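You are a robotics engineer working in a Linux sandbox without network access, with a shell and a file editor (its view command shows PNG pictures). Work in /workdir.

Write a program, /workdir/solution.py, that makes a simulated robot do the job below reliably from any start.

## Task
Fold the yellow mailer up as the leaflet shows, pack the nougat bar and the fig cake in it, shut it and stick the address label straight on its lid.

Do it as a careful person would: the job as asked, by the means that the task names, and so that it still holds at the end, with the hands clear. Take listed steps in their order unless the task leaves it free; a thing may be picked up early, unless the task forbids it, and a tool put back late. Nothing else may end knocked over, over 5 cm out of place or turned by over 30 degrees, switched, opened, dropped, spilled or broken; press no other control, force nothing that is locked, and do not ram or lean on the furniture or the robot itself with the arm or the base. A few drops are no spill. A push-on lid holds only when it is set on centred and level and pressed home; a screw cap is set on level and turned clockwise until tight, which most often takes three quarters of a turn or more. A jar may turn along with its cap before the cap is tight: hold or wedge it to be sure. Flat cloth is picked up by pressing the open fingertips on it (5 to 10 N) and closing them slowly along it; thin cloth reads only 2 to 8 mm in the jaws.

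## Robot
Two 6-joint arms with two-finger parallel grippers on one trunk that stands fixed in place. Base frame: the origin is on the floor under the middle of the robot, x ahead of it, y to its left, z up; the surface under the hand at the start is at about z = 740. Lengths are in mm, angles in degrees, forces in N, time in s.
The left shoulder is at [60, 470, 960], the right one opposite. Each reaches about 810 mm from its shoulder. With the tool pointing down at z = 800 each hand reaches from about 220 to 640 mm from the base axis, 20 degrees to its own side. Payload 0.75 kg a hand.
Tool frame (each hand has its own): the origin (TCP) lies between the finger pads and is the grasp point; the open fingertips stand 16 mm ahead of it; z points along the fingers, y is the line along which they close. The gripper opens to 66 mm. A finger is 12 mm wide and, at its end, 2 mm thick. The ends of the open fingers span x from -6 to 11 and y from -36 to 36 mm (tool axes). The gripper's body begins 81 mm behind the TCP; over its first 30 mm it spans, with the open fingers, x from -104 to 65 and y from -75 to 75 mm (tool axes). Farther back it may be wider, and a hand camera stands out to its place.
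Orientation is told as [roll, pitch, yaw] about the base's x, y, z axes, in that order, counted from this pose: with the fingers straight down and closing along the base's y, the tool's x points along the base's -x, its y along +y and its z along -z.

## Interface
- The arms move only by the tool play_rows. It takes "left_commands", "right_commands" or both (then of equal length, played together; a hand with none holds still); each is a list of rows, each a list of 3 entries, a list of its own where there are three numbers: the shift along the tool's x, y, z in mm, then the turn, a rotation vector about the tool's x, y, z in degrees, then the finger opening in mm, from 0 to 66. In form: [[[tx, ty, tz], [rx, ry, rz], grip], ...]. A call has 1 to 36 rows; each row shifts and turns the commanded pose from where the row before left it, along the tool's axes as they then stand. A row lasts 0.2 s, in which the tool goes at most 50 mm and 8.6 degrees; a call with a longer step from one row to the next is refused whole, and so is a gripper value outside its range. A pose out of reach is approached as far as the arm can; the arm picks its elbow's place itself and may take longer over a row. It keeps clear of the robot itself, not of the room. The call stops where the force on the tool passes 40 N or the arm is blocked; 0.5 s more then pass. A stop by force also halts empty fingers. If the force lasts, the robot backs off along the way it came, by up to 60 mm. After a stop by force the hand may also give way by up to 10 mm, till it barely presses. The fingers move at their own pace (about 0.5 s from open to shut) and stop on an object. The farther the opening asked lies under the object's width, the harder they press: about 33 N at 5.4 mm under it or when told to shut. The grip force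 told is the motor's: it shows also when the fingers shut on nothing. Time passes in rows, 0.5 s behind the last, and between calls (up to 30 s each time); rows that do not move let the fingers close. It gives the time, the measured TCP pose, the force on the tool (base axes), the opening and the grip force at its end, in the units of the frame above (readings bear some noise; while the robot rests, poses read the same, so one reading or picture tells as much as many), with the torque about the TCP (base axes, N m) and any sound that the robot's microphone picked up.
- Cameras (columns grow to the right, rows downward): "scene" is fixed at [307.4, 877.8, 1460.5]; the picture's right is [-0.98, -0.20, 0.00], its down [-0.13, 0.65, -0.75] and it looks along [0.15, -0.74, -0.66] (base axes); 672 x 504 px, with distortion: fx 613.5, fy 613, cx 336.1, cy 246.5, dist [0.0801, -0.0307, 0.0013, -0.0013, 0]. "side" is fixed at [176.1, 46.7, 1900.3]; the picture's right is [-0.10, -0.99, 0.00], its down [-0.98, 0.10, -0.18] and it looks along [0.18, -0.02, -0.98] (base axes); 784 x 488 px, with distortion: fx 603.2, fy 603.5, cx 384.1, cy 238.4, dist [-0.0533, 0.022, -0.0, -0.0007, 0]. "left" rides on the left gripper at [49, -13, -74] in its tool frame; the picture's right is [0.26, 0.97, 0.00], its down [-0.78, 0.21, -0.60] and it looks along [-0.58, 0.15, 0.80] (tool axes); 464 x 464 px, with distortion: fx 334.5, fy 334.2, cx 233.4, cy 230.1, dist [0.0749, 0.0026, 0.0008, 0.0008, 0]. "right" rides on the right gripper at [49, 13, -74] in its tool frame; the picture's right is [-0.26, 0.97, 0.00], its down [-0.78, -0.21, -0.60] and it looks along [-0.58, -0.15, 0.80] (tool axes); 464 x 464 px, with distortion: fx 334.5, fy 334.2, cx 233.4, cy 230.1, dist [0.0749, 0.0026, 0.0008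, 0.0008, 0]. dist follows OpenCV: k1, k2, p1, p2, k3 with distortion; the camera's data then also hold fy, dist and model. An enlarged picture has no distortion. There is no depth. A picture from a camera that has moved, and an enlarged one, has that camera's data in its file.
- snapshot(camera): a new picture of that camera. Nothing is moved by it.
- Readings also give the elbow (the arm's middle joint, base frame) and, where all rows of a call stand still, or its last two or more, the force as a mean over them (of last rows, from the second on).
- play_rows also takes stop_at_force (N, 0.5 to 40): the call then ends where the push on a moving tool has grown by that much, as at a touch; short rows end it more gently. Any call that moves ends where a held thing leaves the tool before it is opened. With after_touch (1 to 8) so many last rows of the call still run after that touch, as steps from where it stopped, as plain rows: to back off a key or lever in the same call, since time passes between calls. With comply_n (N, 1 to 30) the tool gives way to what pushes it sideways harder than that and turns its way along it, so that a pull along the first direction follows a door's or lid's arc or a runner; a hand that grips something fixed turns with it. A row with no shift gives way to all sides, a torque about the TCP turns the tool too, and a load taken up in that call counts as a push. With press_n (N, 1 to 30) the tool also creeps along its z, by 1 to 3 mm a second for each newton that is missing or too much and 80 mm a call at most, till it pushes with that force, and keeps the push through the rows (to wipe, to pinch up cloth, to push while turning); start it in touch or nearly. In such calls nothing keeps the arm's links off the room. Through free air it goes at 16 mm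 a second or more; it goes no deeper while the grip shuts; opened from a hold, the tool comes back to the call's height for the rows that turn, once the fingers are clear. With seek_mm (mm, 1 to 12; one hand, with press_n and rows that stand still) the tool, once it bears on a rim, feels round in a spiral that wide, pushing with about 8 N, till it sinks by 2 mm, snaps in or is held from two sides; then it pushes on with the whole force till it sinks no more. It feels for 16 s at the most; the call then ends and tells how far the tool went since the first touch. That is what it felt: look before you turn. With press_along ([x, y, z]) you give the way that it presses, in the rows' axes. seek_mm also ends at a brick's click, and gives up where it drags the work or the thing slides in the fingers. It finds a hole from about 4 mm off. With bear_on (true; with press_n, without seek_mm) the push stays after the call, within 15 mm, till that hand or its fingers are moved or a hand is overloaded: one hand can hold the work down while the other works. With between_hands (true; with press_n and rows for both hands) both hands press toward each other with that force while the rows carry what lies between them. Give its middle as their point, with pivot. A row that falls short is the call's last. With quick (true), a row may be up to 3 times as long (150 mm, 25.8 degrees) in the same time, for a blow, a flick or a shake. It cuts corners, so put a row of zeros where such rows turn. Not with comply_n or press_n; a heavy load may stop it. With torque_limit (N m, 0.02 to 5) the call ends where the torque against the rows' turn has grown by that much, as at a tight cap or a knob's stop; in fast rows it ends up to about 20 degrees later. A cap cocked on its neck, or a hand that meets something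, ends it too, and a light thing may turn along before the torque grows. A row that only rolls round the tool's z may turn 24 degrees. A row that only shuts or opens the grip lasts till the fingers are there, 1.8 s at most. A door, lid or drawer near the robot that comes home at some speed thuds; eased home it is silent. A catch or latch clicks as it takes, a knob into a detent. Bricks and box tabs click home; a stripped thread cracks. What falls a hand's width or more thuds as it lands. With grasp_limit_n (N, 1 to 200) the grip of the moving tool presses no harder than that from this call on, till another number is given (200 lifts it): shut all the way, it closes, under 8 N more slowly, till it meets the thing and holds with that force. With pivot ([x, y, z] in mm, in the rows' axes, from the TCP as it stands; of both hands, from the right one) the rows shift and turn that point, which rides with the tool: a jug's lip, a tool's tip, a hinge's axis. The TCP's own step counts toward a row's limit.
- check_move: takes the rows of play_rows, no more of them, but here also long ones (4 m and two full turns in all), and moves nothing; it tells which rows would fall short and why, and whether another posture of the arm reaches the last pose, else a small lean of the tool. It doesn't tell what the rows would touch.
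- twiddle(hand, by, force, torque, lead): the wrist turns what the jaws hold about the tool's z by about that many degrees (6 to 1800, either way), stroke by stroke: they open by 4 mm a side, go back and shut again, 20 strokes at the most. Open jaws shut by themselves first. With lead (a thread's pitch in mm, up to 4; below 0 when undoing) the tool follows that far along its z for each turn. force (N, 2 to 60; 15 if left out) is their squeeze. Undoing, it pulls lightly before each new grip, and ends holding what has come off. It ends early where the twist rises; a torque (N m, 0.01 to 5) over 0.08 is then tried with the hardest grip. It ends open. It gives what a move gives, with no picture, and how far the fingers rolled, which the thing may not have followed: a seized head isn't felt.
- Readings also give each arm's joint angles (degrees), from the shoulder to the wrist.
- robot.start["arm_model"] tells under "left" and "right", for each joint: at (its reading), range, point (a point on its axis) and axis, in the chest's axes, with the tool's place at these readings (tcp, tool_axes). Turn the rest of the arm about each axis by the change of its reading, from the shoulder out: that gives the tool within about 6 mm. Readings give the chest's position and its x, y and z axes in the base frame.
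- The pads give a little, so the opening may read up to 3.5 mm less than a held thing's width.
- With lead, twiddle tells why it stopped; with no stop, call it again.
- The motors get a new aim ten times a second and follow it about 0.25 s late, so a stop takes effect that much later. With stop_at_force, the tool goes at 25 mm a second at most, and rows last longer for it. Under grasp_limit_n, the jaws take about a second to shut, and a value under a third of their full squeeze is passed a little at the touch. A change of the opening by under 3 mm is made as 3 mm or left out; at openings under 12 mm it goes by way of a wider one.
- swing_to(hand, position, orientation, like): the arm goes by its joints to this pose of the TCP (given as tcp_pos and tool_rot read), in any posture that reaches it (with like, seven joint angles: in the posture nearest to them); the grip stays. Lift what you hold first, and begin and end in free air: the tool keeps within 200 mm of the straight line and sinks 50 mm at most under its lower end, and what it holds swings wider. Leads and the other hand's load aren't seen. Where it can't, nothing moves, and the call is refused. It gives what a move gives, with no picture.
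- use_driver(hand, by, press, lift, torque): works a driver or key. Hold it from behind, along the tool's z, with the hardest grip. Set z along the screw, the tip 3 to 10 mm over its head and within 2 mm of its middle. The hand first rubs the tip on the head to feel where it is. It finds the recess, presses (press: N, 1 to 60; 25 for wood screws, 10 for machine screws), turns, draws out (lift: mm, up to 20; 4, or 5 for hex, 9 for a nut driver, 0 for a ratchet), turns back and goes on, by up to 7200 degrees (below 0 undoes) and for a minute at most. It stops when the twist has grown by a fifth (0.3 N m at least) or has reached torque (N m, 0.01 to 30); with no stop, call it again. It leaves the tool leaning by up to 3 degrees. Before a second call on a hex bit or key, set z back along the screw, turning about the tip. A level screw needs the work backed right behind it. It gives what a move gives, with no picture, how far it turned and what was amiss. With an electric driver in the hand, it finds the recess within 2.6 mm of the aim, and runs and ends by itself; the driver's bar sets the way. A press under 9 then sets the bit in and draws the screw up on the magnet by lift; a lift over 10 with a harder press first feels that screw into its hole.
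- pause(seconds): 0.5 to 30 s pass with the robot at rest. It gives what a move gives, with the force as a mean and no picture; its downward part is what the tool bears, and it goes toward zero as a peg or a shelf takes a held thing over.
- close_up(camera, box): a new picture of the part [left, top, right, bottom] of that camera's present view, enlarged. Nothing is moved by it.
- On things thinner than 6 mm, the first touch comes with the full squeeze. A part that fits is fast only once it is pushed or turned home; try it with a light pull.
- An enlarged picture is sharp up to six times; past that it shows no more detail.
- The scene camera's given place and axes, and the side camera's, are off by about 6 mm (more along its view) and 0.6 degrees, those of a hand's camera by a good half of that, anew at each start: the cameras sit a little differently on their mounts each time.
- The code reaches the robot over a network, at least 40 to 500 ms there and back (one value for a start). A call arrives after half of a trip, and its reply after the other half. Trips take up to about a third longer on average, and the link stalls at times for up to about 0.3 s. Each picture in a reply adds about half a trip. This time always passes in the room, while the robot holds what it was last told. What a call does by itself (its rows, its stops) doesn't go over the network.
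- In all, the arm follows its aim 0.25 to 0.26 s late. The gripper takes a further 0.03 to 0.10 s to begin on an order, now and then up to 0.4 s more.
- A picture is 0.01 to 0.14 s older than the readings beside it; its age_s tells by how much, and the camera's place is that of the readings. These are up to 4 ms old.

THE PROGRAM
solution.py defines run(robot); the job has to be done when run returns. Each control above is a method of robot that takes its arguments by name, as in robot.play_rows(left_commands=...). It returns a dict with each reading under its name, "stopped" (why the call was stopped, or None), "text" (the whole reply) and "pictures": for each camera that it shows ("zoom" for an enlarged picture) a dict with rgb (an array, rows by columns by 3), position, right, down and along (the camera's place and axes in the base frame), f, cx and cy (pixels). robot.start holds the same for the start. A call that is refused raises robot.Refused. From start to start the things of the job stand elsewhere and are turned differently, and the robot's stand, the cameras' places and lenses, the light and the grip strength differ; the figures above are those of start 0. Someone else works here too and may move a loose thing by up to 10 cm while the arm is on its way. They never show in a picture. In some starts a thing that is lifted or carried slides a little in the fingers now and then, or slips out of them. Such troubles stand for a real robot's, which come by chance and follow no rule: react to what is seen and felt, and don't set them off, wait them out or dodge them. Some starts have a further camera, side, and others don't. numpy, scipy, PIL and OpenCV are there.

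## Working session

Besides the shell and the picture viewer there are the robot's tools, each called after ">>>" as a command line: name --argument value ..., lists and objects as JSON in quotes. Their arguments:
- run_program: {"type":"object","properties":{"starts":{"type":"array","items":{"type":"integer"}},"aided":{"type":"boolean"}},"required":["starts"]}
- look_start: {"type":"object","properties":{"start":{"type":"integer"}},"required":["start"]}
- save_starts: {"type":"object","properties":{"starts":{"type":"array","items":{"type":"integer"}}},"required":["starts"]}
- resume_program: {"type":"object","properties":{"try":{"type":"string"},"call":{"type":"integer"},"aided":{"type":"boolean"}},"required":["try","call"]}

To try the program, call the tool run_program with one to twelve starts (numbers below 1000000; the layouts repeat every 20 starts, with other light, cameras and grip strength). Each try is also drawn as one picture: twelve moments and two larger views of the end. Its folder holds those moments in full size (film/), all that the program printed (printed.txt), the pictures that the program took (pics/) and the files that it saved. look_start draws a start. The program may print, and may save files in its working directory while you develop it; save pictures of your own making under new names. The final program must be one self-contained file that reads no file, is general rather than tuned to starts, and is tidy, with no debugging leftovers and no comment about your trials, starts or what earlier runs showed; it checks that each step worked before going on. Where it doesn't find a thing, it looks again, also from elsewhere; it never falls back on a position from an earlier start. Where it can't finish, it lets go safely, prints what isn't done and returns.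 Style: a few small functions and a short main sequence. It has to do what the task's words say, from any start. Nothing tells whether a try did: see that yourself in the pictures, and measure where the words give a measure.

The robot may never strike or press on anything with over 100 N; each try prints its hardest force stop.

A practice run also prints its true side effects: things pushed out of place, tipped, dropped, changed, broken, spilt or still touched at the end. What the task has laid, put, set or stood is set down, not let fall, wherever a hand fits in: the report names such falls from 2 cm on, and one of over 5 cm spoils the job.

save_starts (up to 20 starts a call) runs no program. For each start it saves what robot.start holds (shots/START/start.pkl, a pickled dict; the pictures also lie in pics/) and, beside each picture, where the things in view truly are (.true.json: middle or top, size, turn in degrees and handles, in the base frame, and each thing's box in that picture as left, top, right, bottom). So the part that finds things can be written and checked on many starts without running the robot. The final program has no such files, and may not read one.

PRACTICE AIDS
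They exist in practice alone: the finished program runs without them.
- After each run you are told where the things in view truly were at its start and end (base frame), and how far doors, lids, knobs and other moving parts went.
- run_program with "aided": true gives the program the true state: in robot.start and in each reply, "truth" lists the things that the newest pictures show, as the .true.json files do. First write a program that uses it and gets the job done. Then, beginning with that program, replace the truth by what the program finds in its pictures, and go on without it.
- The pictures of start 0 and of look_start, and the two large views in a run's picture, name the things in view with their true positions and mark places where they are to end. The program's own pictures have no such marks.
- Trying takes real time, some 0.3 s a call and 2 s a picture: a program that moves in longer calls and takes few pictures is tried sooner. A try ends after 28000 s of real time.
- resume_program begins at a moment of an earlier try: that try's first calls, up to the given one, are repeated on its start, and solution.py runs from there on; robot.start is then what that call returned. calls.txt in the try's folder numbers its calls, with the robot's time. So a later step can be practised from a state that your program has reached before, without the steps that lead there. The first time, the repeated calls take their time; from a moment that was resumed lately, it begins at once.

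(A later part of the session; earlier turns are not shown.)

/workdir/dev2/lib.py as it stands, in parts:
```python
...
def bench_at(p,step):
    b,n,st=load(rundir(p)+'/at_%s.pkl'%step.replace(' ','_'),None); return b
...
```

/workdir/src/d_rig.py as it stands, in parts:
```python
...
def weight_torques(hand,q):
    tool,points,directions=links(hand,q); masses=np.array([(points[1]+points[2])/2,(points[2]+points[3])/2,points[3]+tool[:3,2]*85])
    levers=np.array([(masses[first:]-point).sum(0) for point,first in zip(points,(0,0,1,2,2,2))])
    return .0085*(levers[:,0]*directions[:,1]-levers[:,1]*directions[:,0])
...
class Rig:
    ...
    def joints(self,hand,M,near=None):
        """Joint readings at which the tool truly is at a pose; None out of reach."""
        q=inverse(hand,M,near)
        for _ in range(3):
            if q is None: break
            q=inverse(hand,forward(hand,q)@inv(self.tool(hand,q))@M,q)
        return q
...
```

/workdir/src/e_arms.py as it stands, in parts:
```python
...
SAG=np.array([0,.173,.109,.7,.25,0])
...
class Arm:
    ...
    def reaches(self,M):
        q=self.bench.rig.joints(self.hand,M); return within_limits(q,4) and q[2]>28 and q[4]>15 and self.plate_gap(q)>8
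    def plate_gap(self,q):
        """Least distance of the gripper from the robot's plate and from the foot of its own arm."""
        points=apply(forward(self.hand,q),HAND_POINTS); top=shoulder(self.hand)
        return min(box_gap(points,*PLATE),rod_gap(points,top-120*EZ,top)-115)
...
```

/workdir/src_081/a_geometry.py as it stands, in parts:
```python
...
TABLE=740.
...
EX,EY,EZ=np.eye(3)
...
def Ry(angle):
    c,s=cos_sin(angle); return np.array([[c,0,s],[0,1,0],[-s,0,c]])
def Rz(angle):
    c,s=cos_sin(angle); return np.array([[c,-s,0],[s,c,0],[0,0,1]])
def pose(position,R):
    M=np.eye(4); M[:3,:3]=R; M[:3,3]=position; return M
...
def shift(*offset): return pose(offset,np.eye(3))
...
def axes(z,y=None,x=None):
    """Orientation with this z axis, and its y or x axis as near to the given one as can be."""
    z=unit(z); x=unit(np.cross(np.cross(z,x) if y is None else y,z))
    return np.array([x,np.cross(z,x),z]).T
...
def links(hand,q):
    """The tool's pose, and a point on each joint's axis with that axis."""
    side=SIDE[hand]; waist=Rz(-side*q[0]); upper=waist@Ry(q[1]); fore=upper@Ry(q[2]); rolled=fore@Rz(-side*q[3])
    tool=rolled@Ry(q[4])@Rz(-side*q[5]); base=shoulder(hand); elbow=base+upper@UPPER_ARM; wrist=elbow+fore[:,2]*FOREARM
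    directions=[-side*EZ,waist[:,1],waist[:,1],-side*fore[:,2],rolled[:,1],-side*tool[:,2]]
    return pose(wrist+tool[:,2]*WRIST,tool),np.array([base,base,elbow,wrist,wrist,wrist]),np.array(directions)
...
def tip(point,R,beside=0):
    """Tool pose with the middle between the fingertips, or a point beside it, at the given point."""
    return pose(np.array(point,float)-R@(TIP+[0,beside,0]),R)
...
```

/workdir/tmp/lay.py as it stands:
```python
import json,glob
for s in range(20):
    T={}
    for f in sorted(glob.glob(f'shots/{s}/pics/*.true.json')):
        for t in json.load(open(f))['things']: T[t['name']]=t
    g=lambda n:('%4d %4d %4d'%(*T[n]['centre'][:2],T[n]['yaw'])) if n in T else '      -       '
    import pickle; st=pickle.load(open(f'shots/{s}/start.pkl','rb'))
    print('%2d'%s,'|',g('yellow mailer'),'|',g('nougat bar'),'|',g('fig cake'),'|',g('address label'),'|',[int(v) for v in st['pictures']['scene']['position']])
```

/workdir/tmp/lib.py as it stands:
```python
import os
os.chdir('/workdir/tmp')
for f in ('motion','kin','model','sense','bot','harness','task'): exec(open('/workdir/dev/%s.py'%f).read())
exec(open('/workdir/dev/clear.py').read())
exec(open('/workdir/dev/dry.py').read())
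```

```bash
cd /workdir && cat src/e_arms.py src/y_recover.py src/z_main.py
```

```text
STIFFNESS=np.array([2.8,3.6,6.5,1.,2.2,.25])
SAG=np.array([0,.173,.109,.7,.25,0])
FRICTION=np.array([.13,.535,.4,.12,.19,.15])
FRICTION_BY_LOAD=np.array([0,.079,0,0,0,0])
ROW_LIMIT=np.array([49,8.5])
NO_FORCE=np.zeros(3)
SIGHT=unit([0,-.25,1])
PLATE=np.array([[-200,-700,815],[172,700,845]])
HAND_POINTS=np.unique(np.concatenate([(piece[:,None]*t+piece*(1-t)).reshape(-1,3) for piece in hand_shape(50) for t in (.25,.5)]).round(),axis=0)
class Aim(NamedTuple):
    """A tool pose, the opening of the fingers (None leaves it) and the force that the tool is to exert there."""
    pose:np.ndarray
    grip:float=None
    force:np.ndarray=NO_FORCE
def rows_between(A,B,grip,count):
    steps=[inv(blend(A,B,i/count))@blend(A,B,(i+1)/count) for i in range(count)]
    return [[step[:3,3].tolist(),rotvec(step[:3,:3]).tolist(),float(np.clip(grip,0,66))] for step in steps]
def box_gap(points,low,high): return np.linalg.norm(np.maximum(np.maximum(low-points,points-high),0),axis=-1).min()
def rod_gap(points,a,b): return np.linalg.norm(points-a-np.outer(np.clip((points-a)@(b-a)/((b-a)@(b-a)),0,1),b-a),axis=1).min()
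class Arm:
    """One soft arm. Its motors are led by what friction and the wanted force will take."""
    def __init__(self,bench,hand):
        self.bench=bench; self.hand=hand; self.grip=self.width(); self.hold=self.picked_at=None; self.forget_aim()
    def forget_aim(self):
        self.sprung=self.joints(); self.bias=self.way=np.zeros(6); self.sent=self.lead(self.sprung,NO_FORCE)
    def restate_aim(self):
        """Tells the motors their aim outright: at the start, and after any stop, it is known only roughly."""
        bench=self.bench; M=forward(self.hand,self.sent); turn=Rotation.from_matrix(M[:3,:3]@TOOL_DOWN).as_euler('xyz',degrees=True)
        with suppress(bench.robot.Refused):
            for _ in range(2):
                bench.reading=bench.robot.swing_to(hand=self.hand,position=M[:3,3].tolist(),orientation=turn.tolist(),like=np.insert(self.sent,2,0).tolist())
                tr(bench,'restated '+self.hand,bench.reading['stopped'])
                if not bench.reading['stopped']: break
    def joints(self): return told_joints(self.bench.reading,self.hand)
    def width(self): return self.bench.reading[self.hand+'_width']
    def squeeze(self): return self.bench.reading[self.hand+'_gripper_force']
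    def at(self): return self.bench.rig.tool(self.hand,self.joints())
    def aim(self): return self.bench.rig.tool(self.hand,self.q)
    def solve(self,M,near=None):
        q=self.bench.rig.joints(self.hand,M,near)
        if not within_limits(q): raise Trouble(f'the {self.hand} hand cannot reach {M[:3,3].round()}')
        return q
    def reaches(self,M):
        q=self.bench.rig.joints(self.hand,M); return within_limits(q,4) and q[2]>28 and q[4]>15 and self.plate_gap(q)>8
    def plate_gap(self,q):
        """Least distance of the gripper from the robot's plate and from the foot of its own arm."""
        points=apply(forward(self.hand,q),HAND_POINTS); top=shoulder(self.hand)
        return min(box_gap(points,*PLATE),rod_gap(points,top-120*EZ,top)-115)
    def lead(self,q,force):
        """What to tell the motors so that the joints get to q and the tool exerts a force."""
        sprung=q+jacobian(self.hand,q)[:3].T@force/1000/STIFFNESS
        self.way=np.clip(self.way+(sprung-self.sprung)/.25,-1,1); self.q,self.sprung,self.force=q,sprung,force
        return sprung+self.bias+self.lag(self.way)
    def lag(self,way):
        """How far weight and friction keep the joints from what the motors are told, as they turn one way or the other."""
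        weight=weight_torques(self.hand,self.q); return way*(FRICTION+FRICTION_BY_LOAD*np.abs(weight))-SAG*weight
    def go(self,*aims,**options): self.bench.go({self:list(aims)},**options)
    def set_grip(self,width,rows=4,**options): self.bench.send({self:[(self.sent,width)]*rows},**options)
    def unload(self): self.go(Aim(self.aim()))
    def give_in(self):
        """Stops pushing: the place where the hand has got to becomes its aim."""
        self.q=self.joints(); self.bias=np.zeros(6); self.force=NO_FORCE; self.unload()
    def back_off(self,distance): self.go(Aim(self.aim()@shift(0,0,-distance)))
    def rise(self,height): self.go(Aim(shift(0,0,height)@self.aim()))
    def trim(self): self.bias=self.bias+(self.q-self.joints())/2
    def settle(self,tries=3):
        """Works off what is left between the tool and its aim."""
        for _ in range(tries):
            if apart(self.at(),self.aim())[0]<1.2: return
            error=self.q-self.joints(); turning=(np.abs(error)>.12)&(error*self.way<=0)
            self.way=np.where(turning,np.sign(error),self.way)
            self.bench.send({self:[(np.where(turning,self.q+self.lag(.85*self.way),self.sent+error),self.grip)]})
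    def body(self,q,width):
        """Convex pieces of the gripper and the arm in the base frame."""
        tool=self.bench.rig.tool(self.hand,q); joints=links(self.hand,q)[1]; cube=corners(*[(-23,23)]*3)
        return [apply(tool,piece) for piece in hand_shape(width)]+[np.r_[joints[i]+cube,joints[i+1]+cube] for i in (1,2)]
    def gap(self,q,width,obstacles,floor=TABLE):
        """Least distance of the gripper and the forearm from some points, the table and the robot's own plate."""
        tool=self.bench.rig.tool(self.hand,q); local=apply(inv(tool),obstacles); pieces=hand_shape(width)
        own=apply(tool,np.concatenate(pieces)); joints=links(self.hand,q)[1]
        gaps=[box_gap(local,piece.min(0),piece.max(0)) for piece in pieces]
        return min(*gaps,rod_gap(obstacles,joints[2],joints[3])-40,own[:,2].min()-floor,self.plate_gap(q))
    def route(self,M,width):
        """Joint angles along the shortest of a few detours to a pose that keeps clear of everything."""
        obstacles=self.bench.obstacles(self); goal=self.solve(M); rig=self.bench.rig; routes=[]
        raised=lambda A:[[]]+[[rig.joints(self.hand,shift(*offset)@A)] for offset in ((0,0,60),(0,0,150),(-50,60*SIDE[self.hand],110))]
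        for leave in raised(self.aim()):
            for arrive in raised(M):
                for middle in ([],[self.solve(self.rest)]):
                    keys=[self.q,*leave,*middle,*arrive,goal]
                    if all(map(within_limits,keys[1:])): routes.append(between(keys,[3.5,3.5,4,7,7,8]))
        ends=self.gap(self.q,width,obstacles),self.gap(goal,width,obstacles); best=-np.inf,None
        for path in sorted(routes,key=len):
            ramp=np.arange(len(path)); wanted=np.minimum(np.minimum(ends[0]+3*ramp,ends[1]+3*ramp[::-1])-2,25)
            margin=min(self.gap(q,width,obstacles)-least for q,least in zip(path,wanted))
            if margin>best[0]+2: best=margin,path
            if margin>=0: break
        note('   route',self.hand,len(best[1]),'margin %.0f'%best[0],np.round(ends),only=best[0]<0 or min(ends)<8)
        return best[1]
    def travel(self,aim,wait=0):
        """Goes to a pose through free air, in whatever way the joints need."""
        grip=self.grip if aim.grip is None else aim.grip
        self.bench.run({self:[(q,grip,NO_FORCE) for q in self.route(aim.pose,max(grip,self.grip))]},wait)
    def idle(self): return apart(self.aim(),self.rest)[0]<40
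    def park(self):
        if not self.idle(): self.travel(Aim(self.rest))
    def mirrored(self,R):
        """For the right hand, the mirror image of an orientation meant for the left one."""
        flip=np.diag([1,SIDE[self.hand],1]); return flip@R@flip
    def view_pose(self,target,R,distance):
        """Free tool pose with the given orientation from which the camera looks at a target, or past it; else None."""
        camera=pose([0,0,0],R)@self.bench.rig.mount[self.hand]; obstacles=self.bench.obstacles(self)
        position=np.clip(target-apply(camera,SIGHT*distance),[230,-600,830],[560,600,1100])
        for share in np.arange(0,.8,.1):
            M=pose(position+share*([340,200*SIDE[self.hand],900]-position),R)
            if self.reaches(M) and self.gap(self.solve(M),66,obstacles)>35: return M
    def view_poses(self,target,distance,tilt):
        """Free poses for looking at a target from several sides, the best aimed first."""
        outward=np.degrees(np.arctan2(*(target-shoulder(self.hand))[1::-1])); mount=self.bench.rig.mount[self.hand]
        poses=[self.view_pose(target,lean(tilt,outward+turn,-90),distance) for turn in (0,50,-50,100,-100)]
        miss=lambda M:np.linalg.norm(apply(inv(M@mount),target)-distance*SIGHT)//30
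        return sorted([M for M in poses if M is not None],key=miss)
class Arms:
    """Both arms, and the link to the robot."""
    def __init__(self,robot):
        self.robot=robot; self.reading=robot.start; self.rig=Rig(robot.start); self.heard=''
        self.arms={hand:Arm(self,hand) for hand in HANDS}
    def go(self,aims,step=25,turn=7,wait=0,**options):
        """Moves arms together along straight lines through their aims."""
        aims={arm:[aim] if isinstance(aim,Aim) else aim for arm,aim in aims.items()}; paths={arm:[] for arm in aims}
        last={arm:(Aim(arm.aim(),arm.grip,arm.force),arm.q) for arm in aims}
        for i in range(max(map(len,aims.values()))):
            legs={arm:(*last[arm],way[min(i,len(way)-1)]) for arm,way in aims.items()}
            count=max(int(max(*apart(a.pose,b.pose)/[step,turn],np.linalg.norm(b.force-a.force)/6,1)+.99) for a,_,b in legs.values())
            for arm,(a,q,b) in legs.items():
                grip=a.grip if b.grip is None else b.grip
                for t in np.arange(1,count+1)/count:
                    q=arm.solve(blend(a.pose,b.pose,t),q); paths[arm].append((q,grip,a.force+(b.force-a.force)*t))
                last[arm]=Aim(b.pose,grip,b.force),q
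        self.run(paths,wait,**options)
    def follow(self,aims_at,values,step=40,**options):
        """Moves arms through the aims that a function gives for each of some values."""
        aims=[aims_at(value) for value in values]
        self.go({arm:[entry[arm] for entry in aims] for arm in aims[0]},step,**options)
    def run(self,paths,wait=0,**options):
        self.send({arm:[(arm.lead(q,force),grip) for q,grip,force in path+path[-1:]*wait] for arm,path in paths.items()},**options)
    def send(self,orders,**options):
        """Plays lists of motor angles and openings, in as few calls as fit."""
        done=0; length=max(map(len,orders.values()))
        while done<length:
            rows={arm:[] for arm in orders}; source=[]
            while done<length:
                legs={arm:(forward(arm.hand,arm.sent),forward(arm.hand,order[done][0])) for arm,order in orders.items()}
                count=max(int(max(apart(*leg)/ROW_LIMIT))+1 for leg in legs.values())
                if source and len(source)+count>36: break
                for arm,order in orders.items():
                    arm.sent,arm.grip=order[done]; rows[arm]+=rows_between(*legs[arm],arm.grip,count)
                source+=[done]*count; done+=1
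            self.reading=self.robot.play_rows(**{arm.hand+'_commands':rows[arm] for arm in rows},**options)
            self.heard+=str(self.reading.get('heard','')); why=self.reading['stopped'] or ''
            if 'left the tool' in why:
                done=source[int(why.split('row ')[1].split()[0])-1]
                for arm in self.arms.values():
                    arm.sent=orders[arm][max(done-1,0)][0] if arm in orders else arm.sent; arm.restate_aim()
            elif why or 'short' in self.reading['text']:
                note('TEXT',[x for x in self.reading['text'].split('\n') if 'short' in x])
                for arm in self.arms.values(): arm.forget_aim(); arm.restate_aim()
                raise Trouble(why or 'an arm fell short of its aim')
def try_to(move,*arguments):
    with suppress(Trouble): move(*arguments)
def withdraw(arm):
    """A hand puts back what it carries, lets go and gets out of the way."""
    arm.hold=None
    if not arm.idle(): try_to(arm.give_in)
    if arm.picked_at is not None and arm.squeeze()>1.5 and arm.width()>10:
        with suppress(Trouble): arm.travel(Aim(shift(0,0,50)@arm.picked_at)); arm.go(Aim(arm.picked_at),step=8)
    arm.picked_at=None
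    with suppress(Trouble): arm.set_grip(min(arm.width()+16,66),grasp_limit_n=200)
    if not arm.idle(): try_to(arm.back_off,45); try_to(arm.rise,45); try_to(arm.park); arm.park()
def set_down(bench,before):
    """Clears the hands away, except those that still hold the mailer: they set it down where it was before."""
    holders=[arm for arm in bench.arms.values() if arm.hold and arm.hold.panel!='tuck' and arm.width()>.8]
    loose=[arm for arm in bench.arms.values() if arm not in holders]
    if loose: try_to(bench.go,{arm:Aim(arm.aim()) for arm in loose})
    for arm in loose: withdraw(arm)
    if holders:
        bench.mailer.pose=holders[0].aim()@inv(holders[0].hold.pose())@bench.mailer.pose
        angles={name:max(before.angles[name],45) for name in (arm.hold.end.name(arm.hold.panel) for arm in holders)}
        carry(bench,before.pose,**angles); carry(bench,press=12,wait=1)
def start_over(bench,before,holds):
    """Gets back to how things stood before a step, as far as the creases let it."""
    set_down(bench,before)
    for arm in bench.arms.values():
        if arm.hold and arm.hold not in holds: withdraw(arm)
    if before is None: return
    mailer=bench.mailer; bent={name:angle-before.angles[name] for name,angle in mailer.angles.items() if abs(angle-before.angles[name])>8}
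    for name in bent: mailer.doubt[name]=14
    if not any(arm.hold for arm in bench.arms.values()): mailer.pose=on_table(*mailer.pose[:2,3],yaw_of(mailer.pose))
    bench.look('again',or_else=[{name:before.angles[name]+share*bend for name,bend in bent.items()} for share in (0,.35,.7)])
    for hold in holds:
        if not hold.end.near.hold:
            take(hold.end,hold.panel,hold.grasp); carry(bench,before.pose,**{hold.end.name(hold.panel):before.angles[hold.end.name(hold.panel)]})
            carry(bench,press=12,wait=1); bench.look('held again')
def attempt(bench,name,step,*arguments):
    """Does a step, again if need be. Tells whether it worked; if not, the hands have let go."""
    holds=[arm.hold for arm in bench.arms.values() if arm.hold]; before=bench.mailer and Mailer(bench.mailer.pose,bench.mailer.angles)
    for tried in range(6):
        try:
            bench.tries=tried
            if tried: start_over(bench,before,holds)
            step(*arguments); return True
        except (Trouble,bench.robot.Refused) as trouble: print(f'{name}: {trouble}'); note('TROUBLE',trouble,'#%d'%CALLS[0],true_angles())
    with suppress(Trouble,bench.robot.Refused): set_down(bench,before)
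    for arm in bench.arms.values():
        with suppress(Trouble,bench.robot.Refused): withdraw(arm)
    return False
def survey(bench):
    for arm in bench.arms.values(): arm.restate_aim(); arm.park()
    bench.find_blank()
def fold_ears(end,farthest):
    for wall in ('front','back'):
        for extra in (0,8,14):
            if end[wall+' ear']<72: fold_ear(end,wall,min(farthest+extra,172))
        if end[wall+' ear']<65: raise Trouble(f'the {end.hand} {wall} ear does not stay folded')
def steps(bench):
    left,right=End(bench,'left'),End(bench,'right')
    return [('survey',survey,bench),('calibrate left',bench.calibrate,left.near),('calibrate right',bench.calibrate,right.near),('feeder',map_feeder,bench),('place',place_blank,bench),
        ('front',raise_front,left),('crease',crease_front,left),('back',raise_back,right),
        ('left ears',fold_ears,left,146),('left side',fold_side,left),('left top',press_top,left),('left hold',take_side,left),('slide',slide_to,bench,385,100),
        ('right ears',fold_ears,right,165),('right side',fold_side,right),('right top',press_top,right),('centre',slide_to,bench,395,90),
        ('right wing',fold_wing,right),('right hold',take_side,right),('firm',slide_to,bench,395,90),('left wing',fold_wing,left),('leave',leave_side,right),
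        ('cake',pack,bench,CAKE,10,25.5,23,24),('nougat',pack,bench,NOUGAT,6,-21.5,25,-8),('shut',shut_lid,left),('label',stick_label,bench)]
```

```bash
cd /workdir && ls runs | tail -32; d=$(ls -d runs/08[01]*158* | head -1); echo $d; grep -n "" $d/notes.txt | sed -n '/== cake/,$p' | cut -c1-220 | head -40; sed -n '357,361p' $d/calls.txt | cut -c1-400
```

```text
080_start143
080_start145
080_start146
080_start149
081_start153
081_start155
081_start157
081_start158
081_start161
081_start163
081_start164
081_start167
081_start169
081_start170
081_start172
081_start174
082_start155
082_start163
082_start170
083_start155
083_start163
083_start170
084_start153
084_start163
085_start115
085_start153
085_start155
085_start157
085_start164
085_start169
085_start172
085_start174
runs/081_start158
184:== cake #353 t 627.5 wall 2305 pic 263 rows 1956 cpu 75
185:spot fig cake #355 scsi 0.69 [229 336 758 -74] e[-4  2  0  0]
186:spot fig cake #357 le 1.00 [228 337 758 -73] e[-5  3  0  1]
187:TEXT ["left hand out of reach, approached as far as the arm can: row 4 (row 4: the arm would meet the robot's body; short by 10.0 mm and 0.0 degrees)"]
188:TROUBLE an arm fell short of its aim #359 front=89 back=90 wiL=94
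189:TEXT ["left hand out of reach, approached as far as the arm can: row 1 (row 1: the arm would meet the robot's body; short by 6.0 mm and 1.0 degrees)"]
190:TROUBLE an arm fell short of its aim #360 front=89 back=90 wiL=94
191:TEXT ["left hand out of reach, approached as far as the arm can: row 1 (row 1: the arm would meet the robot's body; short by 6.0 mm and 1.0 degrees)"]
192:TROUBLE an arm fell short of its aim #361 front=89 back=90 wiL=94
193:TEXT ["left hand out of reach, approached as far as the arm can: row 1 (row 1: the arm would meet the robot's body; short by 5.0 mm and 1.0 degrees)"]
194:TROUBLE an arm fell short of its aim #362 front=89 back=90 wiL=94
195:TEXT ["left hand out of reach, approached as far as the arm can: row 1 (row 1: the arm would meet the robot's body; short by 6.0 mm and 1.0 degrees)"]
196:TROUBLE an arm fell short of its aim #363 front=89 back=90 wiL=94
197:TEXT ["left hand out of reach, approached as far as the arm can: row 1 (row 1: the arm would meet the robot's body; short by 6.0 mm and 1.0 degrees)"]
198:TROUBLE an arm fell short of its aim #364 front=89 back=90 wiL=94
199:TEXT ["left hand out of reach, approached as far as the arm can: row 1 (row 1: the arm would meet the robot's body; short by 6.0 mm and 1.0 degrees)"]
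200:TEXT ["left hand out of reach, approached as far as the arm can: row 1 (row 1: the arm would meet the robot's body; short by 5.0 mm and 1.0 degrees)"]
201:GAVE UP
357 637.0 s snapshot
358 640.9 s play_rows
359 642.4 s play_rows
360 643.3 s play_rows
361 644.3 s play_rows
```

```bash
cd /workdir && cat src/a_geometry.py src/d_rig.py dev2/harness.py
```

```text
"""Folds the yellow mailer, packs the nougat bar and the fig cake, shuts it and sticks the label on.

Lengths are in mm, angles in degrees, forces in N. Poses are 4 x 4 matrices in the base frame.
The mailer's frame lies under the middle of its base: x along its length, y toward the lid, z up.
"""
from contextlib import suppress
from typing import NamedTuple
import cv2
import numpy as np
from scipy import ndimage
from scipy.spatial.transform import Rotation
TABLE=740.
HANDS=('left','right')
SIDE={'left':1,'right':-1}
EX,EY,EZ=np.eye(3)
class Trouble(Exception):
    """A step did not work."""
def unit(v): return np.asarray(v,float)/(np.linalg.norm(v,axis=-1,keepdims=True)+1e-12)
def rot(vector): return Rotation.from_rotvec(np.array(vector,float),degrees=True).as_matrix()
def rotvec(R): return Rotation.from_matrix(R).as_rotvec(degrees=True)
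def cos_sin(angle): return np.cos(np.radians(angle)),np.sin(np.radians(angle))
def Rx(angle):
    c,s=cos_sin(angle); return np.array([[1,0,0],[0,c,-s],[0,s,c]])
def Ry(angle):
    c,s=cos_sin(angle); return np.array([[c,0,s],[0,1,0],[-s,0,c]])
def Rz(angle):
    c,s=cos_sin(angle); return np.array([[c,-s,0],[s,c,0],[0,0,1]])
def pose(position,R):
    M=np.eye(4); M[:3,:3]=R; M[:3,3]=position; return M
def inv(M): return pose(-M[:3,:3].T@M[:3,3],M[:3,:3].T)
def shift(*offset): return pose(offset,np.eye(3))
def about(point,R): return pose(np.array(point,float)-R@point,R)
def apply(M,points): return np.asarray(points,float)@M[:3,:3].T+M[:3,3]
def on_table(x,y,yaw): return pose([x,y,TABLE],Rz(yaw))
def yaw_of(M): return np.degrees(np.arctan2(M[1,0],M[0,0]))
def wrap(angle,period=360): return (angle+period/2)%period-period/2
def axes(z,y=None,x=None):
    """Orientation with this z axis, and its y or x axis as near to the given one as can be."""
    z=unit(z); x=unit(np.cross(np.cross(z,x) if y is None else y,z))
    return np.array([x,np.cross(z,x),z]).T
def nudge(M,change,centre=None):
    """Shifts a pose by the first three numbers and turns it about a centre by the last three."""
    return shift(*change[:3])@about(M[:3,3] if centre is None else centre,rot(change[3:6]))@M
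def change_between(A,B,centre):
    E=A@inv(B); return np.r_[apply(E,centre)-centre,rotvec(E[:3,:3])]
def blend(A,B,t): return pose(A[:3,3]+(B[:3,3]-A[:3,3])*t,A[:3,:3]@rot(rotvec(A[:3,:3].T@B[:3,:3])*t))
def apart(A,B):
    """Distance and angle between two poses."""
    return np.array([np.linalg.norm(A[:3,3]-B[:3,3]),np.linalg.norm(rotvec(A[:3,:3].T@B[:3,:3]))])
def between(keys,steps):
    """Points along the polygon through the keys, no farther apart than the steps."""
    keys=np.array(keys,float); points=[]
    for a,b in zip(keys,keys[1:]):
        n=max(1,int(np.max(np.abs(b-a)/steps)+.99)); points+=[a+(b-a)*j/n for j in range(1,n+1)]
    return points
def corners(xs,ys,zs): return np.array([[x,y,z] for x in xs for y in ys for z in zs],float)
JOINT_LOW=np.array([-175,-104,2,-175,-105,-175.])
JOINT_HIGH=np.array([175,70,178,175,126,175.])
UPPER_ARM=np.array([60,0,300.])
FOREARM,WRIST=300.,199.7
TIP=np.array([2.5,0,14.5])
def shoulder(hand): return np.array([60,SIDE[hand]*470,960.])
def links(hand,q):
    """The tool's pose, and a point on each joint's axis with that axis."""
    side=SIDE[hand]; waist=Rz(-side*q[0]); upper=waist@Ry(q[1]); fore=upper@Ry(q[2]); rolled=fore@Rz(-side*q[3])
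    tool=rolled@Ry(q[4])@Rz(-side*q[5]); base=shoulder(hand); elbow=base+upper@UPPER_ARM; wrist=elbow+fore[:,2]*FOREARM
    directions=[-side*EZ,waist[:,1],waist[:,1],-side*fore[:,2],rolled[:,1],-side*tool[:,2]]
    return pose(wrist+tool[:,2]*WRIST,tool),np.array([base,base,elbow,wrist,wrist,wrist]),np.array(directions)
def forward(hand,q): return links(hand,q)[0]
def jacobian(hand,q):
    tool,points,directions=links(hand,q); return np.r_[np.cross(directions,tool[:3,3]-points).T,directions.T]
def inverse(hand,M,near=None):
    """Joint angles for a tool pose, with the wrist as near to the given angles as can be; None out of reach."""
    side=SIDE[hand]; w=M[:3,3]-M[:3,2]*WRIST-shoulder(hand); upper=np.linalg.norm(UPPER_ARM)
    cosine=(w@w-upper**2-FOREARM**2)/(2*upper*FOREARM)
    if abs(cosine)>1: return None
    bend=np.arccos(cosine); offset=np.arctan2(UPPER_ARM[0],UPPER_ARM[2])
    rise=np.arctan2(np.hypot(w[0],w[1]),w[2])-np.arctan2(FOREARM*np.sin(bend),upper+FOREARM*cosine)
    arm=np.degrees([-side*np.arctan2(w[1],w[0]),rise-offset,bend+offset]); G=(Rz(-side*arm[0])@Ry(arm[1]+arm[2])).T@M[:3,:3]
    wrist=np.degrees([-side*np.arctan2(G[1,2],G[0,2]),np.arccos(np.clip(G[2,2],-1,1)),-side*np.arctan2(G[2,1],-G[2,0])])
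    if near is not None:
        options=[near[3:]+wrap(v-near[3:]) for v in (wrist,wrist*[1,-1,1]+[180,0,180])]
        wrist=min(options,key=lambda v:np.abs(v-near[3:]).sum())
    return np.r_[arm,wrist]
def within_limits(q,margin=0): return q is not None and (q>JOINT_LOW+margin).all() and (q<JOINT_HIGH-margin).all()
def hand_shape(width):
    """Convex pieces of a gripper in its tool frame; the first six are the fingers."""
    sections=[corners(xs,(width/2,width/2+thick),[z]) for z,xs,thick in ((15,(-3,8),2),(-10,(-13,14),12),(-38,(-24,21),24),(-55,(-28,29),26))]
    fingers=[np.r_[a,b]*[1,side,1] for a,b in zip(sections,sections[1:]) for side in (1,-1)]
    bracket=np.array([(x,y,z) for x,z in ((-40,-117),(-105,-97),(-115,-120),(-72,-139),(-40,-135)) for y in (-22,22)])
    return fingers+[corners((-21,21),(-width/2-28,width/2+28),(-55,-78)),corners((-28,22),(-76,76),(-77,-100)),
        corners((22,64),(-23,23),(-73,-95)),corners((-40,30),(-30,30),(-87,-230)),bracket]
def tip(point,R,beside=0):
    """Tool pose with the middle between the fingertips, or a point beside it, at the given point."""
    return pose(np.array(point,float)-R@(TIP+[0,beside,0]),R)
def standing(point,R):
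    """Tool pose with the lowest corner of the shut fingertips at the height of a point."""
    return tip(point-(corners((-5.5,5.5),(-2,2),[1])@R[2]).min()*EZ,R)
def finger(point,R,width,toward):
    """Tool pose with the tip of the finger that lies toward a direction at the given point."""
    return tip(point,R,width/2*np.sign(R[:,1]@toward))
def lean(tilt,azimuth,roll=0):
    """Fingers pointing down and leaning by tilt toward an azimuth; at roll 0 they close in the leaning plane."""
    return Rz(azimuth)@Ry(-tilt)@axes(-EZ,y=EX)@Rz(roll)
ARM_DOUBT=np.r_[1.5,1.5,1.5,4,2,3,0,.08,.08,.2,.3,0,6,6,6,.5,.5,.5,3,3,3,.35,.35,.35]
FIXED_CAMERA_DOUBT=np.array([8,8,10,.6,.6,.6])
MIDDLE=np.array([400,0,TABLE])
TOOL_DOWN=np.diag([-1,1,-1])
def told_pose(reading,hand):
    turn=Rotation.from_euler('xyz',reading[hand+'_tool_rot'],degrees=True).as_matrix()
    return pose(reading[hand+'_tcp_pos'],turn@TOOL_DOWN)
def told_joints(reading,hand):
    """The joint readings, refined by the finer reading of the tool's pose."""
    q=np.delete(reading[hand+'_joint angles'],2).astype(float); told=told_pose(reading,hand); weight=np.repeat([1,2],3)
    slope=jacobian(hand,q)*(weight*np.repeat([np.pi/180,1],3))[:,None]; error=change_between(told,forward(hand,q),told[:3,3])*weight
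    return q+np.linalg.solve(slope.T@slope+4*np.eye(6),slope.T@error)
def weight_torques(hand,q):
    tool,points,directions=links(hand,q); masses=np.array([(points[1]+points[2])/2,(points[2]+points[3])/2,points[3]+tool[:3,2]*85])
    levers=np.array([(masses[first:]-point).sum(0) for point,first in zip(points,(0,0,1,2,2,2))])
    return .0085*(levers[:,0]*directions[:,1]-levers[:,1]*directions[:,0])
def robust_fit(residuals,x):
    """Least squares in which residuals beyond 2 count less."""
    for _ in range(3):
        error=residuals(x); slope=np.array([residuals(x+step)-error for step in np.eye(len(x))/100]).T*100; weight=np.ones(len(error))
        for _ in range(8):
            step=-np.linalg.solve(slope.T*weight@slope,slope.T@(weight*error)); weight=2/np.hypot(2,error+slope@step)
        x=x+step
    return x
class Rig:
    """Where the hands and cameras truly are, given what they read.

    An arm's errors are its joints' offsets, their sag under its weight, the shift of its foot and that of its camera.
    """
    def __init__(self,start):
        told={name:Camera(picture).pose for name,picture in start['pictures'].items()}
        self.mount={hand:inv(told_pose(start,hand))@told.pop(hand) for hand in HANDS}
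        self.told=told; self.fixed=dict(told); self.errors={hand:np.zeros(len(ARM_DOUBT)) for hand in HANDS}; self.views=[]
    def tool(self,hand,q,errors=None):
        errors=self.errors[hand] if errors is None else errors
        return nudge(forward(hand,q+errors[:6]+errors[6:12]*weight_torques(hand,q)),errors[12:18],MIDDLE)
    def camera(self,hand,q,errors=None):
        errors=self.errors[hand] if errors is None else errors
        return self.tool(hand,q,errors)@nudge(self.mount[hand],errors[18:])
    def joints(self,hand,M,near=None):
        """Joint readings at which the tool truly is at a pose; None out of reach."""
        q=inverse(hand,M,near)
        for _ in range(3):
            if q is None: break
            q=inverse(hand,forward(hand,q)@inv(self.tool(hand,q))@M,q)
        return q
    def add_view(self,hand,q,fit,where):
        """Notes how a hand's camera saw the mailer while it lay at a known pose."""
        covariance=fit.covariance[:6,:6]+np.diag([.5,.5,.5,.1,.1,.1])**2; seen=inv(fit.cameras[0].pose)@fit.mailer().pose
        self.views.append([where,hand,q,seen,np.linalg.cholesky(np.linalg.inv(covariance)).T])
    def solve(self):
        """Fits the arms' errors to all views. Gives the shift of the whole scene that goes with them."""
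        def unpack(x):
            return about(MIDDLE,Rz(x[2]))@shift(x[0],x[1],0),dict(zip(HANDS,x[3:].reshape(2,-1)*ARM_DOUBT))
        def residuals(x):
            moved,errors=unpack(x); parts=[x[3:]]
            for where,hand,q,seen,weight in self.views:
                parts.append(weight@change_between(self.camera(hand,q,errors[hand])@seen,moved@where,where[:3,3]))
            for name,told in self.told.items(): parts.append(change_between(moved@self.fixed[name],told,told[:3,3])/FIXED_CAMERA_DOUBT)
            return np.concatenate(parts)
        x=robust_fit(residuals,np.concatenate([np.zeros(3)]+[self.errors[hand]/(ARM_DOUBT+1e-9) for hand in HANDS])); moved,self.errors=unpack(x)
        self.fixed={name:moved@where for name,where in self.fixed.items()}
        for view in self.views: view[0]=moved@view[0]
        note('solve',len(self.views),round((4*(np.sqrt(1+(residuals(np.r_[0,0,0,x[3:]])/2)**2)-1)).sum(),1),x[:3],*[self.errors[hand][:6] for hand in HANDS])
        return moved
import pickle,time,traceback,os
np.set_printoptions(precision=1,suppress=True,linewidth=200)
NOTES=open('notes.txt','w'); LOOKS=[]; TRUTH={}; CALLS=[0]; SPENT=[0,0]
def note(*a,only=True):
    if only: print(*a,file=NOTES,flush=True)
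LONG={'wall top':'top','inner wall':'inner','outer wall':'outer','lid wing':'wing','front wall':'front','back wall':'back','tuck flap':'tuck'}
def short(n): return {'back ear':'be','front ear':'fe','outer':'ou','top':'to','inner':'in','wing':'wi'}[n.split(' ',1)[1]]+n[0].upper() if ' ' in n else n
class Tape:
    def __init__(s,robot,start): s.robot=robot; s.Refused=robot.Refused; s.start=start
    def __getattr__(s,name):
        def call(**k):
            t=time.time(); r=getattr(s.robot,name)(**k); CALLS[0]+=1; SPENT[name=='play_rows']+=time.time()-t
            if name=='play_rows': TRUTH.clear()
            for x in r.get('truth') or []:
                n=x['name']
                if 'now' in x:
                    n=n[14:]
                    for a,b in LONG.items(): n=n.replace(a,b)
                    TRUTH[n]=x['now']; TRUTH['@'+n]=x
                else: TRUTH[n]=x
            return r
        return call
def true_angles(): return ' '.join('%s=%.0f'%(short(n),TRUTH[n]) for n in NAMES[1:] if n in TRUTH and abs(TRUTH[n])>1.5 and not n.endswith(MUTE[0]))
MUTE=[()]
def mute(name): MUTE[0]=() if name in ('survey','calibrate left','calibrate right','feeder','place','front','crease','back','left ears','left side','left top') else ('left outer','left top','left inner','left back ear','left front ear') if name in ('left hold','slide','right ears','right side','right top') else ('outer','top','inner','ear')
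def tr(b,tag='',*more):
    o=[]
    for h,a in b.arms.items():
        if not a.idle(): o.append('%s e%s w%.1f g%.0f'%(h[0].upper(),(a.at()[:3,3]-a.aim()[:3,3]).round().astype(int),a.width(),a.squeeze()))
    note(' .',tag,'#%d'%CALLS[0],true_angles(),*o,b.reading.get('heard',''),*more)
def checked(b,fit,tag):
    m=fit.mailer(); t=TRUTH.get('yellow mailer'); p=m.pose
    e='' if not t else 'e%s'%np.r_[p[:2,3]-t['centre'][:2],wrap(yaw_of(p)-t['yaw'])].round().astype(int)
    angs=' '.join('%s=%.0f%s'%(short(n),m.angles[n],('(%.0f)'%TRUTH[n] if n in TRUTH and abs(TRUTH[n]-m.angles[n])>3 else '')+'?'*int(sp>3)) for n,sp in zip(NAMES[1:],fit.spread[6:]) if (abs(m.angles[n])>4 or abs(TRUTH.get(n,0))>4) and not n.endswith(MUTE[0]))
    note('look',tag,'#%d'%CALLS[0],''.join(c.name[:2] for c in fit.cameras),'%.2f'%fit.score(),np.r_[p[:3,3]-[0,0,TABLE],yaw_of(p)].round().astype(int),e,angs)
    LOOKS.append(dict(tag=tag,call=CALLS[0],truth=dict(TRUTH),belief=(fit.belief.pose,dict(fit.belief.angles)),doubt=fit.doubt[:22],seen=(m.pose,m.angles),
        cams=[{**c.__dict__,'rgb':cv2.imencode('.jpg',c.rgb.astype(np.uint8),[cv2.IMWRITE_JPEG_QUALITY,95])[1],'hidden':cv2.imencode('.png',c.hidden)[1]} for c in fit.cameras]))
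KINDS=('Bench','Arm','Rig','Mailer','Camera','Hold','End')
class Saver(pickle.Pickler):
    def persistent_id(s,o):
        if isinstance(o,Tape): return 'robot'
        if isinstance(o,type) and o.__name__ in KINDS: return o.__name__
def load(path,tape):
    u=type('Loader',(pickle.Unpickler,),{'persistent_load':lambda s,i:tape if i=='robot' else globals()[i]})(open(path,'rb')); return u.load()
def save(b,name):
    with open('at_%s.pkl'%name.replace(' ','_'),'wb') as f: Saver(f).dump((b,CALLS[0],b.robot.start))
def mark(b,name):
    if len(getattr(b,'surveyed',[])) and name not in ('survey','calibrate left','calibrate right','feeder'): b.surveyed=[]
    save(b,name); note('==',name,'#%d'%CALLS[0],'t',b.reading['time'],'wall %.0f'%(time.time()-T0),'pic %.0f rows %.0f cpu %.0f'%(*SPENT,time.process_time()))
T0=time.time()
class Done(Exception): pass
def run(robot):
    tape=Tape(robot,robot.start); first=None
    if RESUME:
        got=[(load('/workdir/runs/%s/at_%s.pkl'%(d,n.replace(' ','_')),tape),n,d) for d,n in RESUME]
        (b,CALLS[0],tape.start),first,d=min(got,key=lambda g:abs(g[0][0].reading['time']-robot.start['time'])+np.abs(np.subtract(g[0][0].reading['left_tcp_pos'],robot.start['left_tcp_pos'])).sum()); note('resumed',d,first)
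    else:
        if NOSIDE==1 or NOSIDE==2 and round(robot.start['left_tcp_pos'][0]*10)%3==0: tape.start={**robot.start,'pictures':{k:v for k,v in robot.start['pictures'].items() if k!='side'}}
        b=Bench(tape)
    try:
        todo=steps(b); names=[s[0] for s in todo]
        for name,step,*arguments in todo[names.index(first) if first else 0:]:
            mark(b,name); mute(name)
            if name==UNTIL: break
            if not attempt(b,name,step,*arguments): note('GAVE UP'); break
        else: mark(b,'end')
    except Done: note('DONE')
    except Trouble as e: note('TROUBLE',e,'#%d'%CALLS[0]); print('TROUBLE',name,e)
    except Exception: note(traceback.format_exc()); print(traceback.format_exc()[-600:])
    finally: pickle.dump(LOOKS,open('looks.pkl','wb'))
def spotted(thing,cameras,rating,where):
    t=TRUTH.get(thing.name); e='' if not t else 'e%s'%np.r_[where[:2,3]-t['centre'][:2],where[2,3]-t['foot_top_z'][1],wrap(yaw_of(where)-t['yaw'],180)].round().astype(int)
    note('spot',thing.name,'#%d'%CALLS[0],''.join(c.name[:2] for c in cameras),'%.2f'%rating,np.r_[where[:3,3],yaw_of(where)].round().astype(int),e)
    LOOKS.append(dict(tag=thing.name,call=CALLS[0],block=(thing.size,where),cams=[{**c.__dict__,'rgb':cv2.imencode('.jpg',c.rgb.astype(np.uint8))[1],'hidden':cv2.imencode('.png',c.hidden)[1]} for c in cameras]))
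def tabs(end):
    try: P=panel_poses({n:TRUTH.get(end.hand+n[5:] if n.startswith('right') else n,0) for n in NAMES[1:]}); return 'tab %.1f %.1f to %.1f f %s'%(*apply(P['right inner'],[223.5,0,1.4])[::2],TRUTH[end.hand+' top'],TRUTH.get('front'))
    except Exception: return ''
```

```bash
cd /workdir && cat dev2/lib.py | head -40; cat > tmp/t6.py <<'E'
import sys; sys.path.insert(0,'/workdir/dev2')
from lib import *
b=bench_at('081_start158','cake'); arm=b.arms['left']
where=pose([228,337,758],Rz(-73)); depth=10
def grasps(pitch,skew): return [where@tip([0,0,-depth],Rz(skew+turn)@Ry(pitch)@axes(-EZ,y=EY)) for turn in (0,180)]
for lab,ps in (('0',grasps(0,0)),('7',grasps(0,7)),('-7',grasps(0,-7)),('22',grasps(22,0)+grasps(-22,0))):
    for M in ps:
        out=[]
        for up in (0,20,50,70):
            q=b.rig.joints('left',shift(0,0,up)@M)
            if q is None: out.append(None); continue
            qs=q-SAG*weight_torques('left',q)
            out.append((round(arm.plate_gap(q)),round(arm.plate_gap(qs)),arm.reaches(shift(0,0,up)@M)))
        print(lab,M[:3,0].round(2),out, None if q is None else q.round())
E
python3 tmp/t6.py; grep -n "^3[56][0-9] " runs/081_start158/calls.txt | head -3; ls runs/081_start158 | head -50
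```

```text
import sys,glob,pickle,os,json
os.makedirs('/workdir/tmp/fake',exist_ok=True); os.chdir('/workdir/tmp/fake')
for f in sorted(glob.glob('/workdir/src/*.py')): exec(open(f).read())
exec(open('/workdir/dev2/harness.py').read().replace("open('notes.txt','w')","sys.stdout"))
def rundir(p): return sorted(glob.glob('/workdir/runs/%s*'%('' if p=='-' else p)))[-1]
def cam_of(d):
    c=Camera.__new__(Camera); c.__dict__.update(d); c.rgb=cv2.imdecode(d['rgb'],1).astype(np.float32); c.hidden=cv2.imdecode(d['hidden'],0); return c
def looks(p): return pickle.load(open(rundir(p)+'/looks.pkl','rb'))
def bench_at(p,step):
    b,n,st=load(rundir(p)+'/at_%s.pkl'%step.replace(' ','_'),None); return b
def overlay(c,m,size=400,pad=25,dots=True):
    im=(255*(c.rgb[...,::-1]/255)**.75).astype(np.uint8).copy()
    if dots: im[c.hidden>0]=(im[c.hidden>0]*.8).astype(np.uint8)+np.uint8([25,0,0])
    panel,place,along,across,kind=visible_edges(m.frames(),c.pose[:3,3]); uv=c.project(place)
    lo=np.clip(uv.min(0)-pad,0,c.size-20).astype(int); hi=np.clip(uv.max(0)+pad,20,c.size).astype(int); k=size/(hi-lo).max()
    im=cv2.resize(im[lo[1]:hi[1],lo[0]:hi[0]],None,fx=k,fy=k,interpolation=cv2.INTER_AREA if k<1 else cv2.INTER_CUBIC)
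    if dots:
        for p,kd in zip((uv-lo+.5)*k-.5,kind): cv2.circle(im,tuple(np.round(p).astype(int).tolist()),1,[(255,0,255),(0,0,255),(255,80,0)][kd],-1)
    o=np.zeros((size,size,3),np.uint8); o[:im.shape[0],:im.shape[1]]=im[:size,:size]; return o
def block_overlay(c,block,size=330):
    im=c.rgb[...,::-1].astype(np.uint8).copy(); im[c.hidden>0]=(im[c.hidden>0]*.8).astype(np.uint8)+np.uint8([25,0,0]); sz,w=block
    uv=c.project(apply(w,np.array([[1,1,0],[1,-1,0],[-1,-1,0],[-1,1,0]])*sz/2)); cv2.polylines(im,[(uv*16).astype(np.int32)],True,(0,0,255),1,16,4)
    k=size/c.size.max(); return cv2.resize(im,None,fx=k,fy=k,interpolation=cv2.INTER_AREA)
def sheet(ims,cols):
    H=max(i.shape[0] for i in ims); W=max(i.shape[1] for i in ims); ims=[np.pad(i,((0,H-i.shape[0]),(0,W-i.shape[1]),(0,0))) for i in ims]
    ims=ims+[ims[0]*0]*(-len(ims)%cols); cv2.imwrite('/workdir/tmp/a.png',np.vstack([np.hstack(ims[i:i+cols]) for i in range(0,len(ims),cols)]))
def map_image(b,places=(),k=3):
    H=b.heights(); im=cv2.applyColorMap((H*18).astype(np.uint8),cv2.COLORMAP_JET); im[H==0]=255; im=cv2.resize(im,None,fx=k,fy=k,interpolation=0)
    im=np.pad(im,((10*k,0),(0,0),(0,0)),constant_values=200)
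    for i,p in enumerate(places):
        for q in apply(blank_pose(p),MARK_PLACE[MARK_BEYOND<0]): cv2.circle(im,(int((q[1]-MAP_Y[0]+5)/CELL*k),int((q[0]-MAP_X[0]+105)/CELL*k)),0,[(0,150,0),(255,0,255),(0,0,0)][min(i,1)+(i==len(places)-1)],-1)
    return im[::-1,::-1].copy()
0 [-0.3  1.   0. ] [(0, 0, np.False_), (5, 7, np.False_), (9, 12, np.True_), (18, 21, np.True_)] [ 38.  -5. 146.   1.  39. -37.]
0 [ 0.3 -1.   0. ] [(0, 0, np.False_), (3, 5, np.False_), (7, 9, np.False_), (8, 9, np.False_)] [ 37.  -6. 147.   1.  39. 142.]
7 [-0.4  0.9  0. ] [(0, 0, np.False_), (4, 6, np.False_), (9, 12, np.True_), (18, 21, np.True_)] [ 38.  -5. 146.   1.  39. -30.]
7 [ 0.4 -0.9  0. ] [(-3, -1, np.False_), (-2, -1, np.False_), (-2, -1, np.False_), (-2, -1, np.False_)] [ 37.  -6. 147.   1.  39. 149.]
-7 [-0.2  1.   0. ] [(0, 0, np.False_), (6, 8, np.False_), (10, 13, np.True_), (19, 22, np.True_)] [ 38.  -5. 146.   1.  39. -44.]
-7 [ 0.2 -1.   0. ] [(0, 0, np.False_), (5, 7, np.False_), (9, 12, np.True_), (18, 21, np.True_)] [ 37.  -6. 147.   1.  39. 135.]
22 [-0.3  0.9  0.4] [(0, 0, np.False_), (2, 6, np.False_), (16, 19, np.True_), (22, 25, np.True_)] [ 47.   8. 133. -10.  59. -21.]
22 [ 0.3 -0.9  0.4] [(-6, -6, np.False_), (-6, -4, np.False_), (-6, -4, np.False_), (-6, -4, np.False_)] [ 20. -12. 159.  45.  26.  86.]
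22 [-0.3  0.9 -0.4] [(0, 0, np.False_), (0, 0, np.False_), (2, 4, np.False_), (11, 14, np.True_)] [ 21. -12. 158.  44.  26. -92.]
22 [ 0.3 -0.9 -0.4] [(0, 0, np.False_), (2, 6, np.False_), (15, 18, np.True_), (21, 25, np.True_)] [ 46.   8. 134. -10.  59. 159.]
350:350 620.4 s play_rows
351:351 621.7 s play_rows
352:352 623.2 s play_rows
at_back.pkl
at_cake.pkl
at_calibrate_left.pkl
at_calibrate_right.pkl
at_centre.pkl
at_crease.pkl
at_feeder.pkl
at_firm.pkl
at_front.pkl
at_leave.pkl
at_left_ears.pkl
at_left_hold.pkl
at_left_side.pkl
at_left_top.pkl
at_left_wing.pkl
at_place.pkl
at_right_ears.pkl
at_right_hold.pkl
at_right_side.pkl
at_right_top.pkl
at_right_wing.pkl
at_slide.pkl
at_survey.pkl
calls.txt
film
film.png
looks.pkl
notes.txt
pics
printed.txt
solution.py
```

```bash
cd /workdir && cat > tmp/t6.py <<'E'
import sys; sys.path.insert(0,'/workdir/dev2')
from lib import *
b=bench_at('081_start158','cake'); arm=b.arms['left']
R=Ry(45)@axes(-EZ,y=EY)
for x,h in ((192,70),(181,44),(177.5,35),(177.5,9)):
    M=tip([x,337,TABLE+h],R); q=b.rig.joints('left',M); qs=q-SAG*weight_torques('left',q); T,P,_=links('left',qs)
    print(x,h,q.round(),round(arm.plate_gap(q)),round(arm.plate_gap(qs)),'tcp',T[:3,3].round(),'elbow',P[2].round(),'wrist',P[3].round())
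E
python3 tmp/t6.py; python3 tmp/lay.py; grep -l "robot's body" runs/*/notes.txt runs/*/printed.txt | head -20
```

```text
192 70 [ 24.  22. 127.  19.  74.  11.] 20 23 tcp [211. 332. 821.] elbow [ 210.  402. 1218.] wrist [353. 337. 962.]
181 44 [ 25.  26. 129.  20.  68.   9.] 23 23 tcp [201. 332. 795.] elbow [ 224.  392. 1206.] wrist [342. 337. 936.]
177.5 35 [ 26.  27. 130.  21.  67.   8.] 24 25 tcp [197. 332. 785.] elbow [ 230.  389. 1201.] wrist [338. 337. 927.]
177.5 9 [ 26.  33. 129.  22.  63.   7.] 31 33 tcp [197. 332. 759.] elbow [ 248.  380. 1184.] wrist [338. 337. 901.]
 0 |  324  -52  -77 |  542  318  -71 |  403  312   29 |  391 -365 -125 | [307, 877, 1460]
 1 |  514   -8   89 |  523  313 -134 |  381  317   62 |  394 -289 -103 | [-306, 946, 2253]
 2 |  498   13   91 |  408  324  156 |  525  443  117 |  421 -281 -109 | [99, 857, 1566]
 3 |  233  138  -81 |  449  485  -53 |  238  419 -154 |  465 -336  -73 | [81, 1180, 1713]
 4 |  346   89 -155 |  496  336  102 |  253  360 -156 |  246 -306  -70 | [339, -515, 1708]
 5 |  340   -4 -116 |  457  350 -177 |  298  340    9 |  510 -318 -110 | [-38, 1190, 2142]
 6 |  293    1 -102 |  381  505  155 |  289  340  135 |  347 -287  -77 | [80, 789, 1523]
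 7 |  295   36 -105 |  451  324  111 |  308  386  -15 |  396 -347  -78 | [126, 614, 1684]
 8 |  354  -46  -77 |  476  322  155 |  397  473   17 |  485 -268  -84 | [751, -357, 1669]
 9 |  331   -2  172 |  267  380 -151 |  432  287   11 |  391 -366  -63 | [-272, 683, 1939]
10 |  360  169  174 |  460  310  -13 |  487  407 -175 |  468 -319  -58 | [262, 943, 1411]
11 |  333   -6  -96 |  501  412   69 |  291  330  147 |  477 -396  -68 | [581, 749, 1519]
12 |  400   37   61 |  433  518   79 |  287  420  -59 |  429 -290  -79 | [34, 894, 1528]
13 |  352   33 -171 |  372  493  -62 |  391  322 -119 |  344 -318  -85 | [156, 889, 1548]
14 |  311  121  -84 |  556  412  -69 |  407  398  109 |  466 -327  -55 | [224, 920, 1394]
15 |  328   93  -89 |  535  417 -134 |  511  614  117 |  383 -261  -93 | [128, 1006, 1448]
16 |  345  136 -122 |  529  378  163 |  306  571  108 |  303 -289 -100 | [99, 27, 1882]
17 |  322   10  -80 |  236  471    7 |  367  356 -175 |  292 -278  -91 | [-299, 960, 1666]
18 |  332   57  -64 |  465  350   77 |  233  334  106 |  331 -349  -76 | [272, 885, 1535]
19 |  256   45 -116 |  355  379   10 |  438  526  -45 |  293 -313  -82 | [138, 961, 1457]
runs/080_start117/notes.txt
runs/080_start143/notes.txt
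runs/081_start158/notes.txt
runs/009_start11/printed.txt
runs/020_start11/printed.txt
runs/025_start11/printed.txt
```

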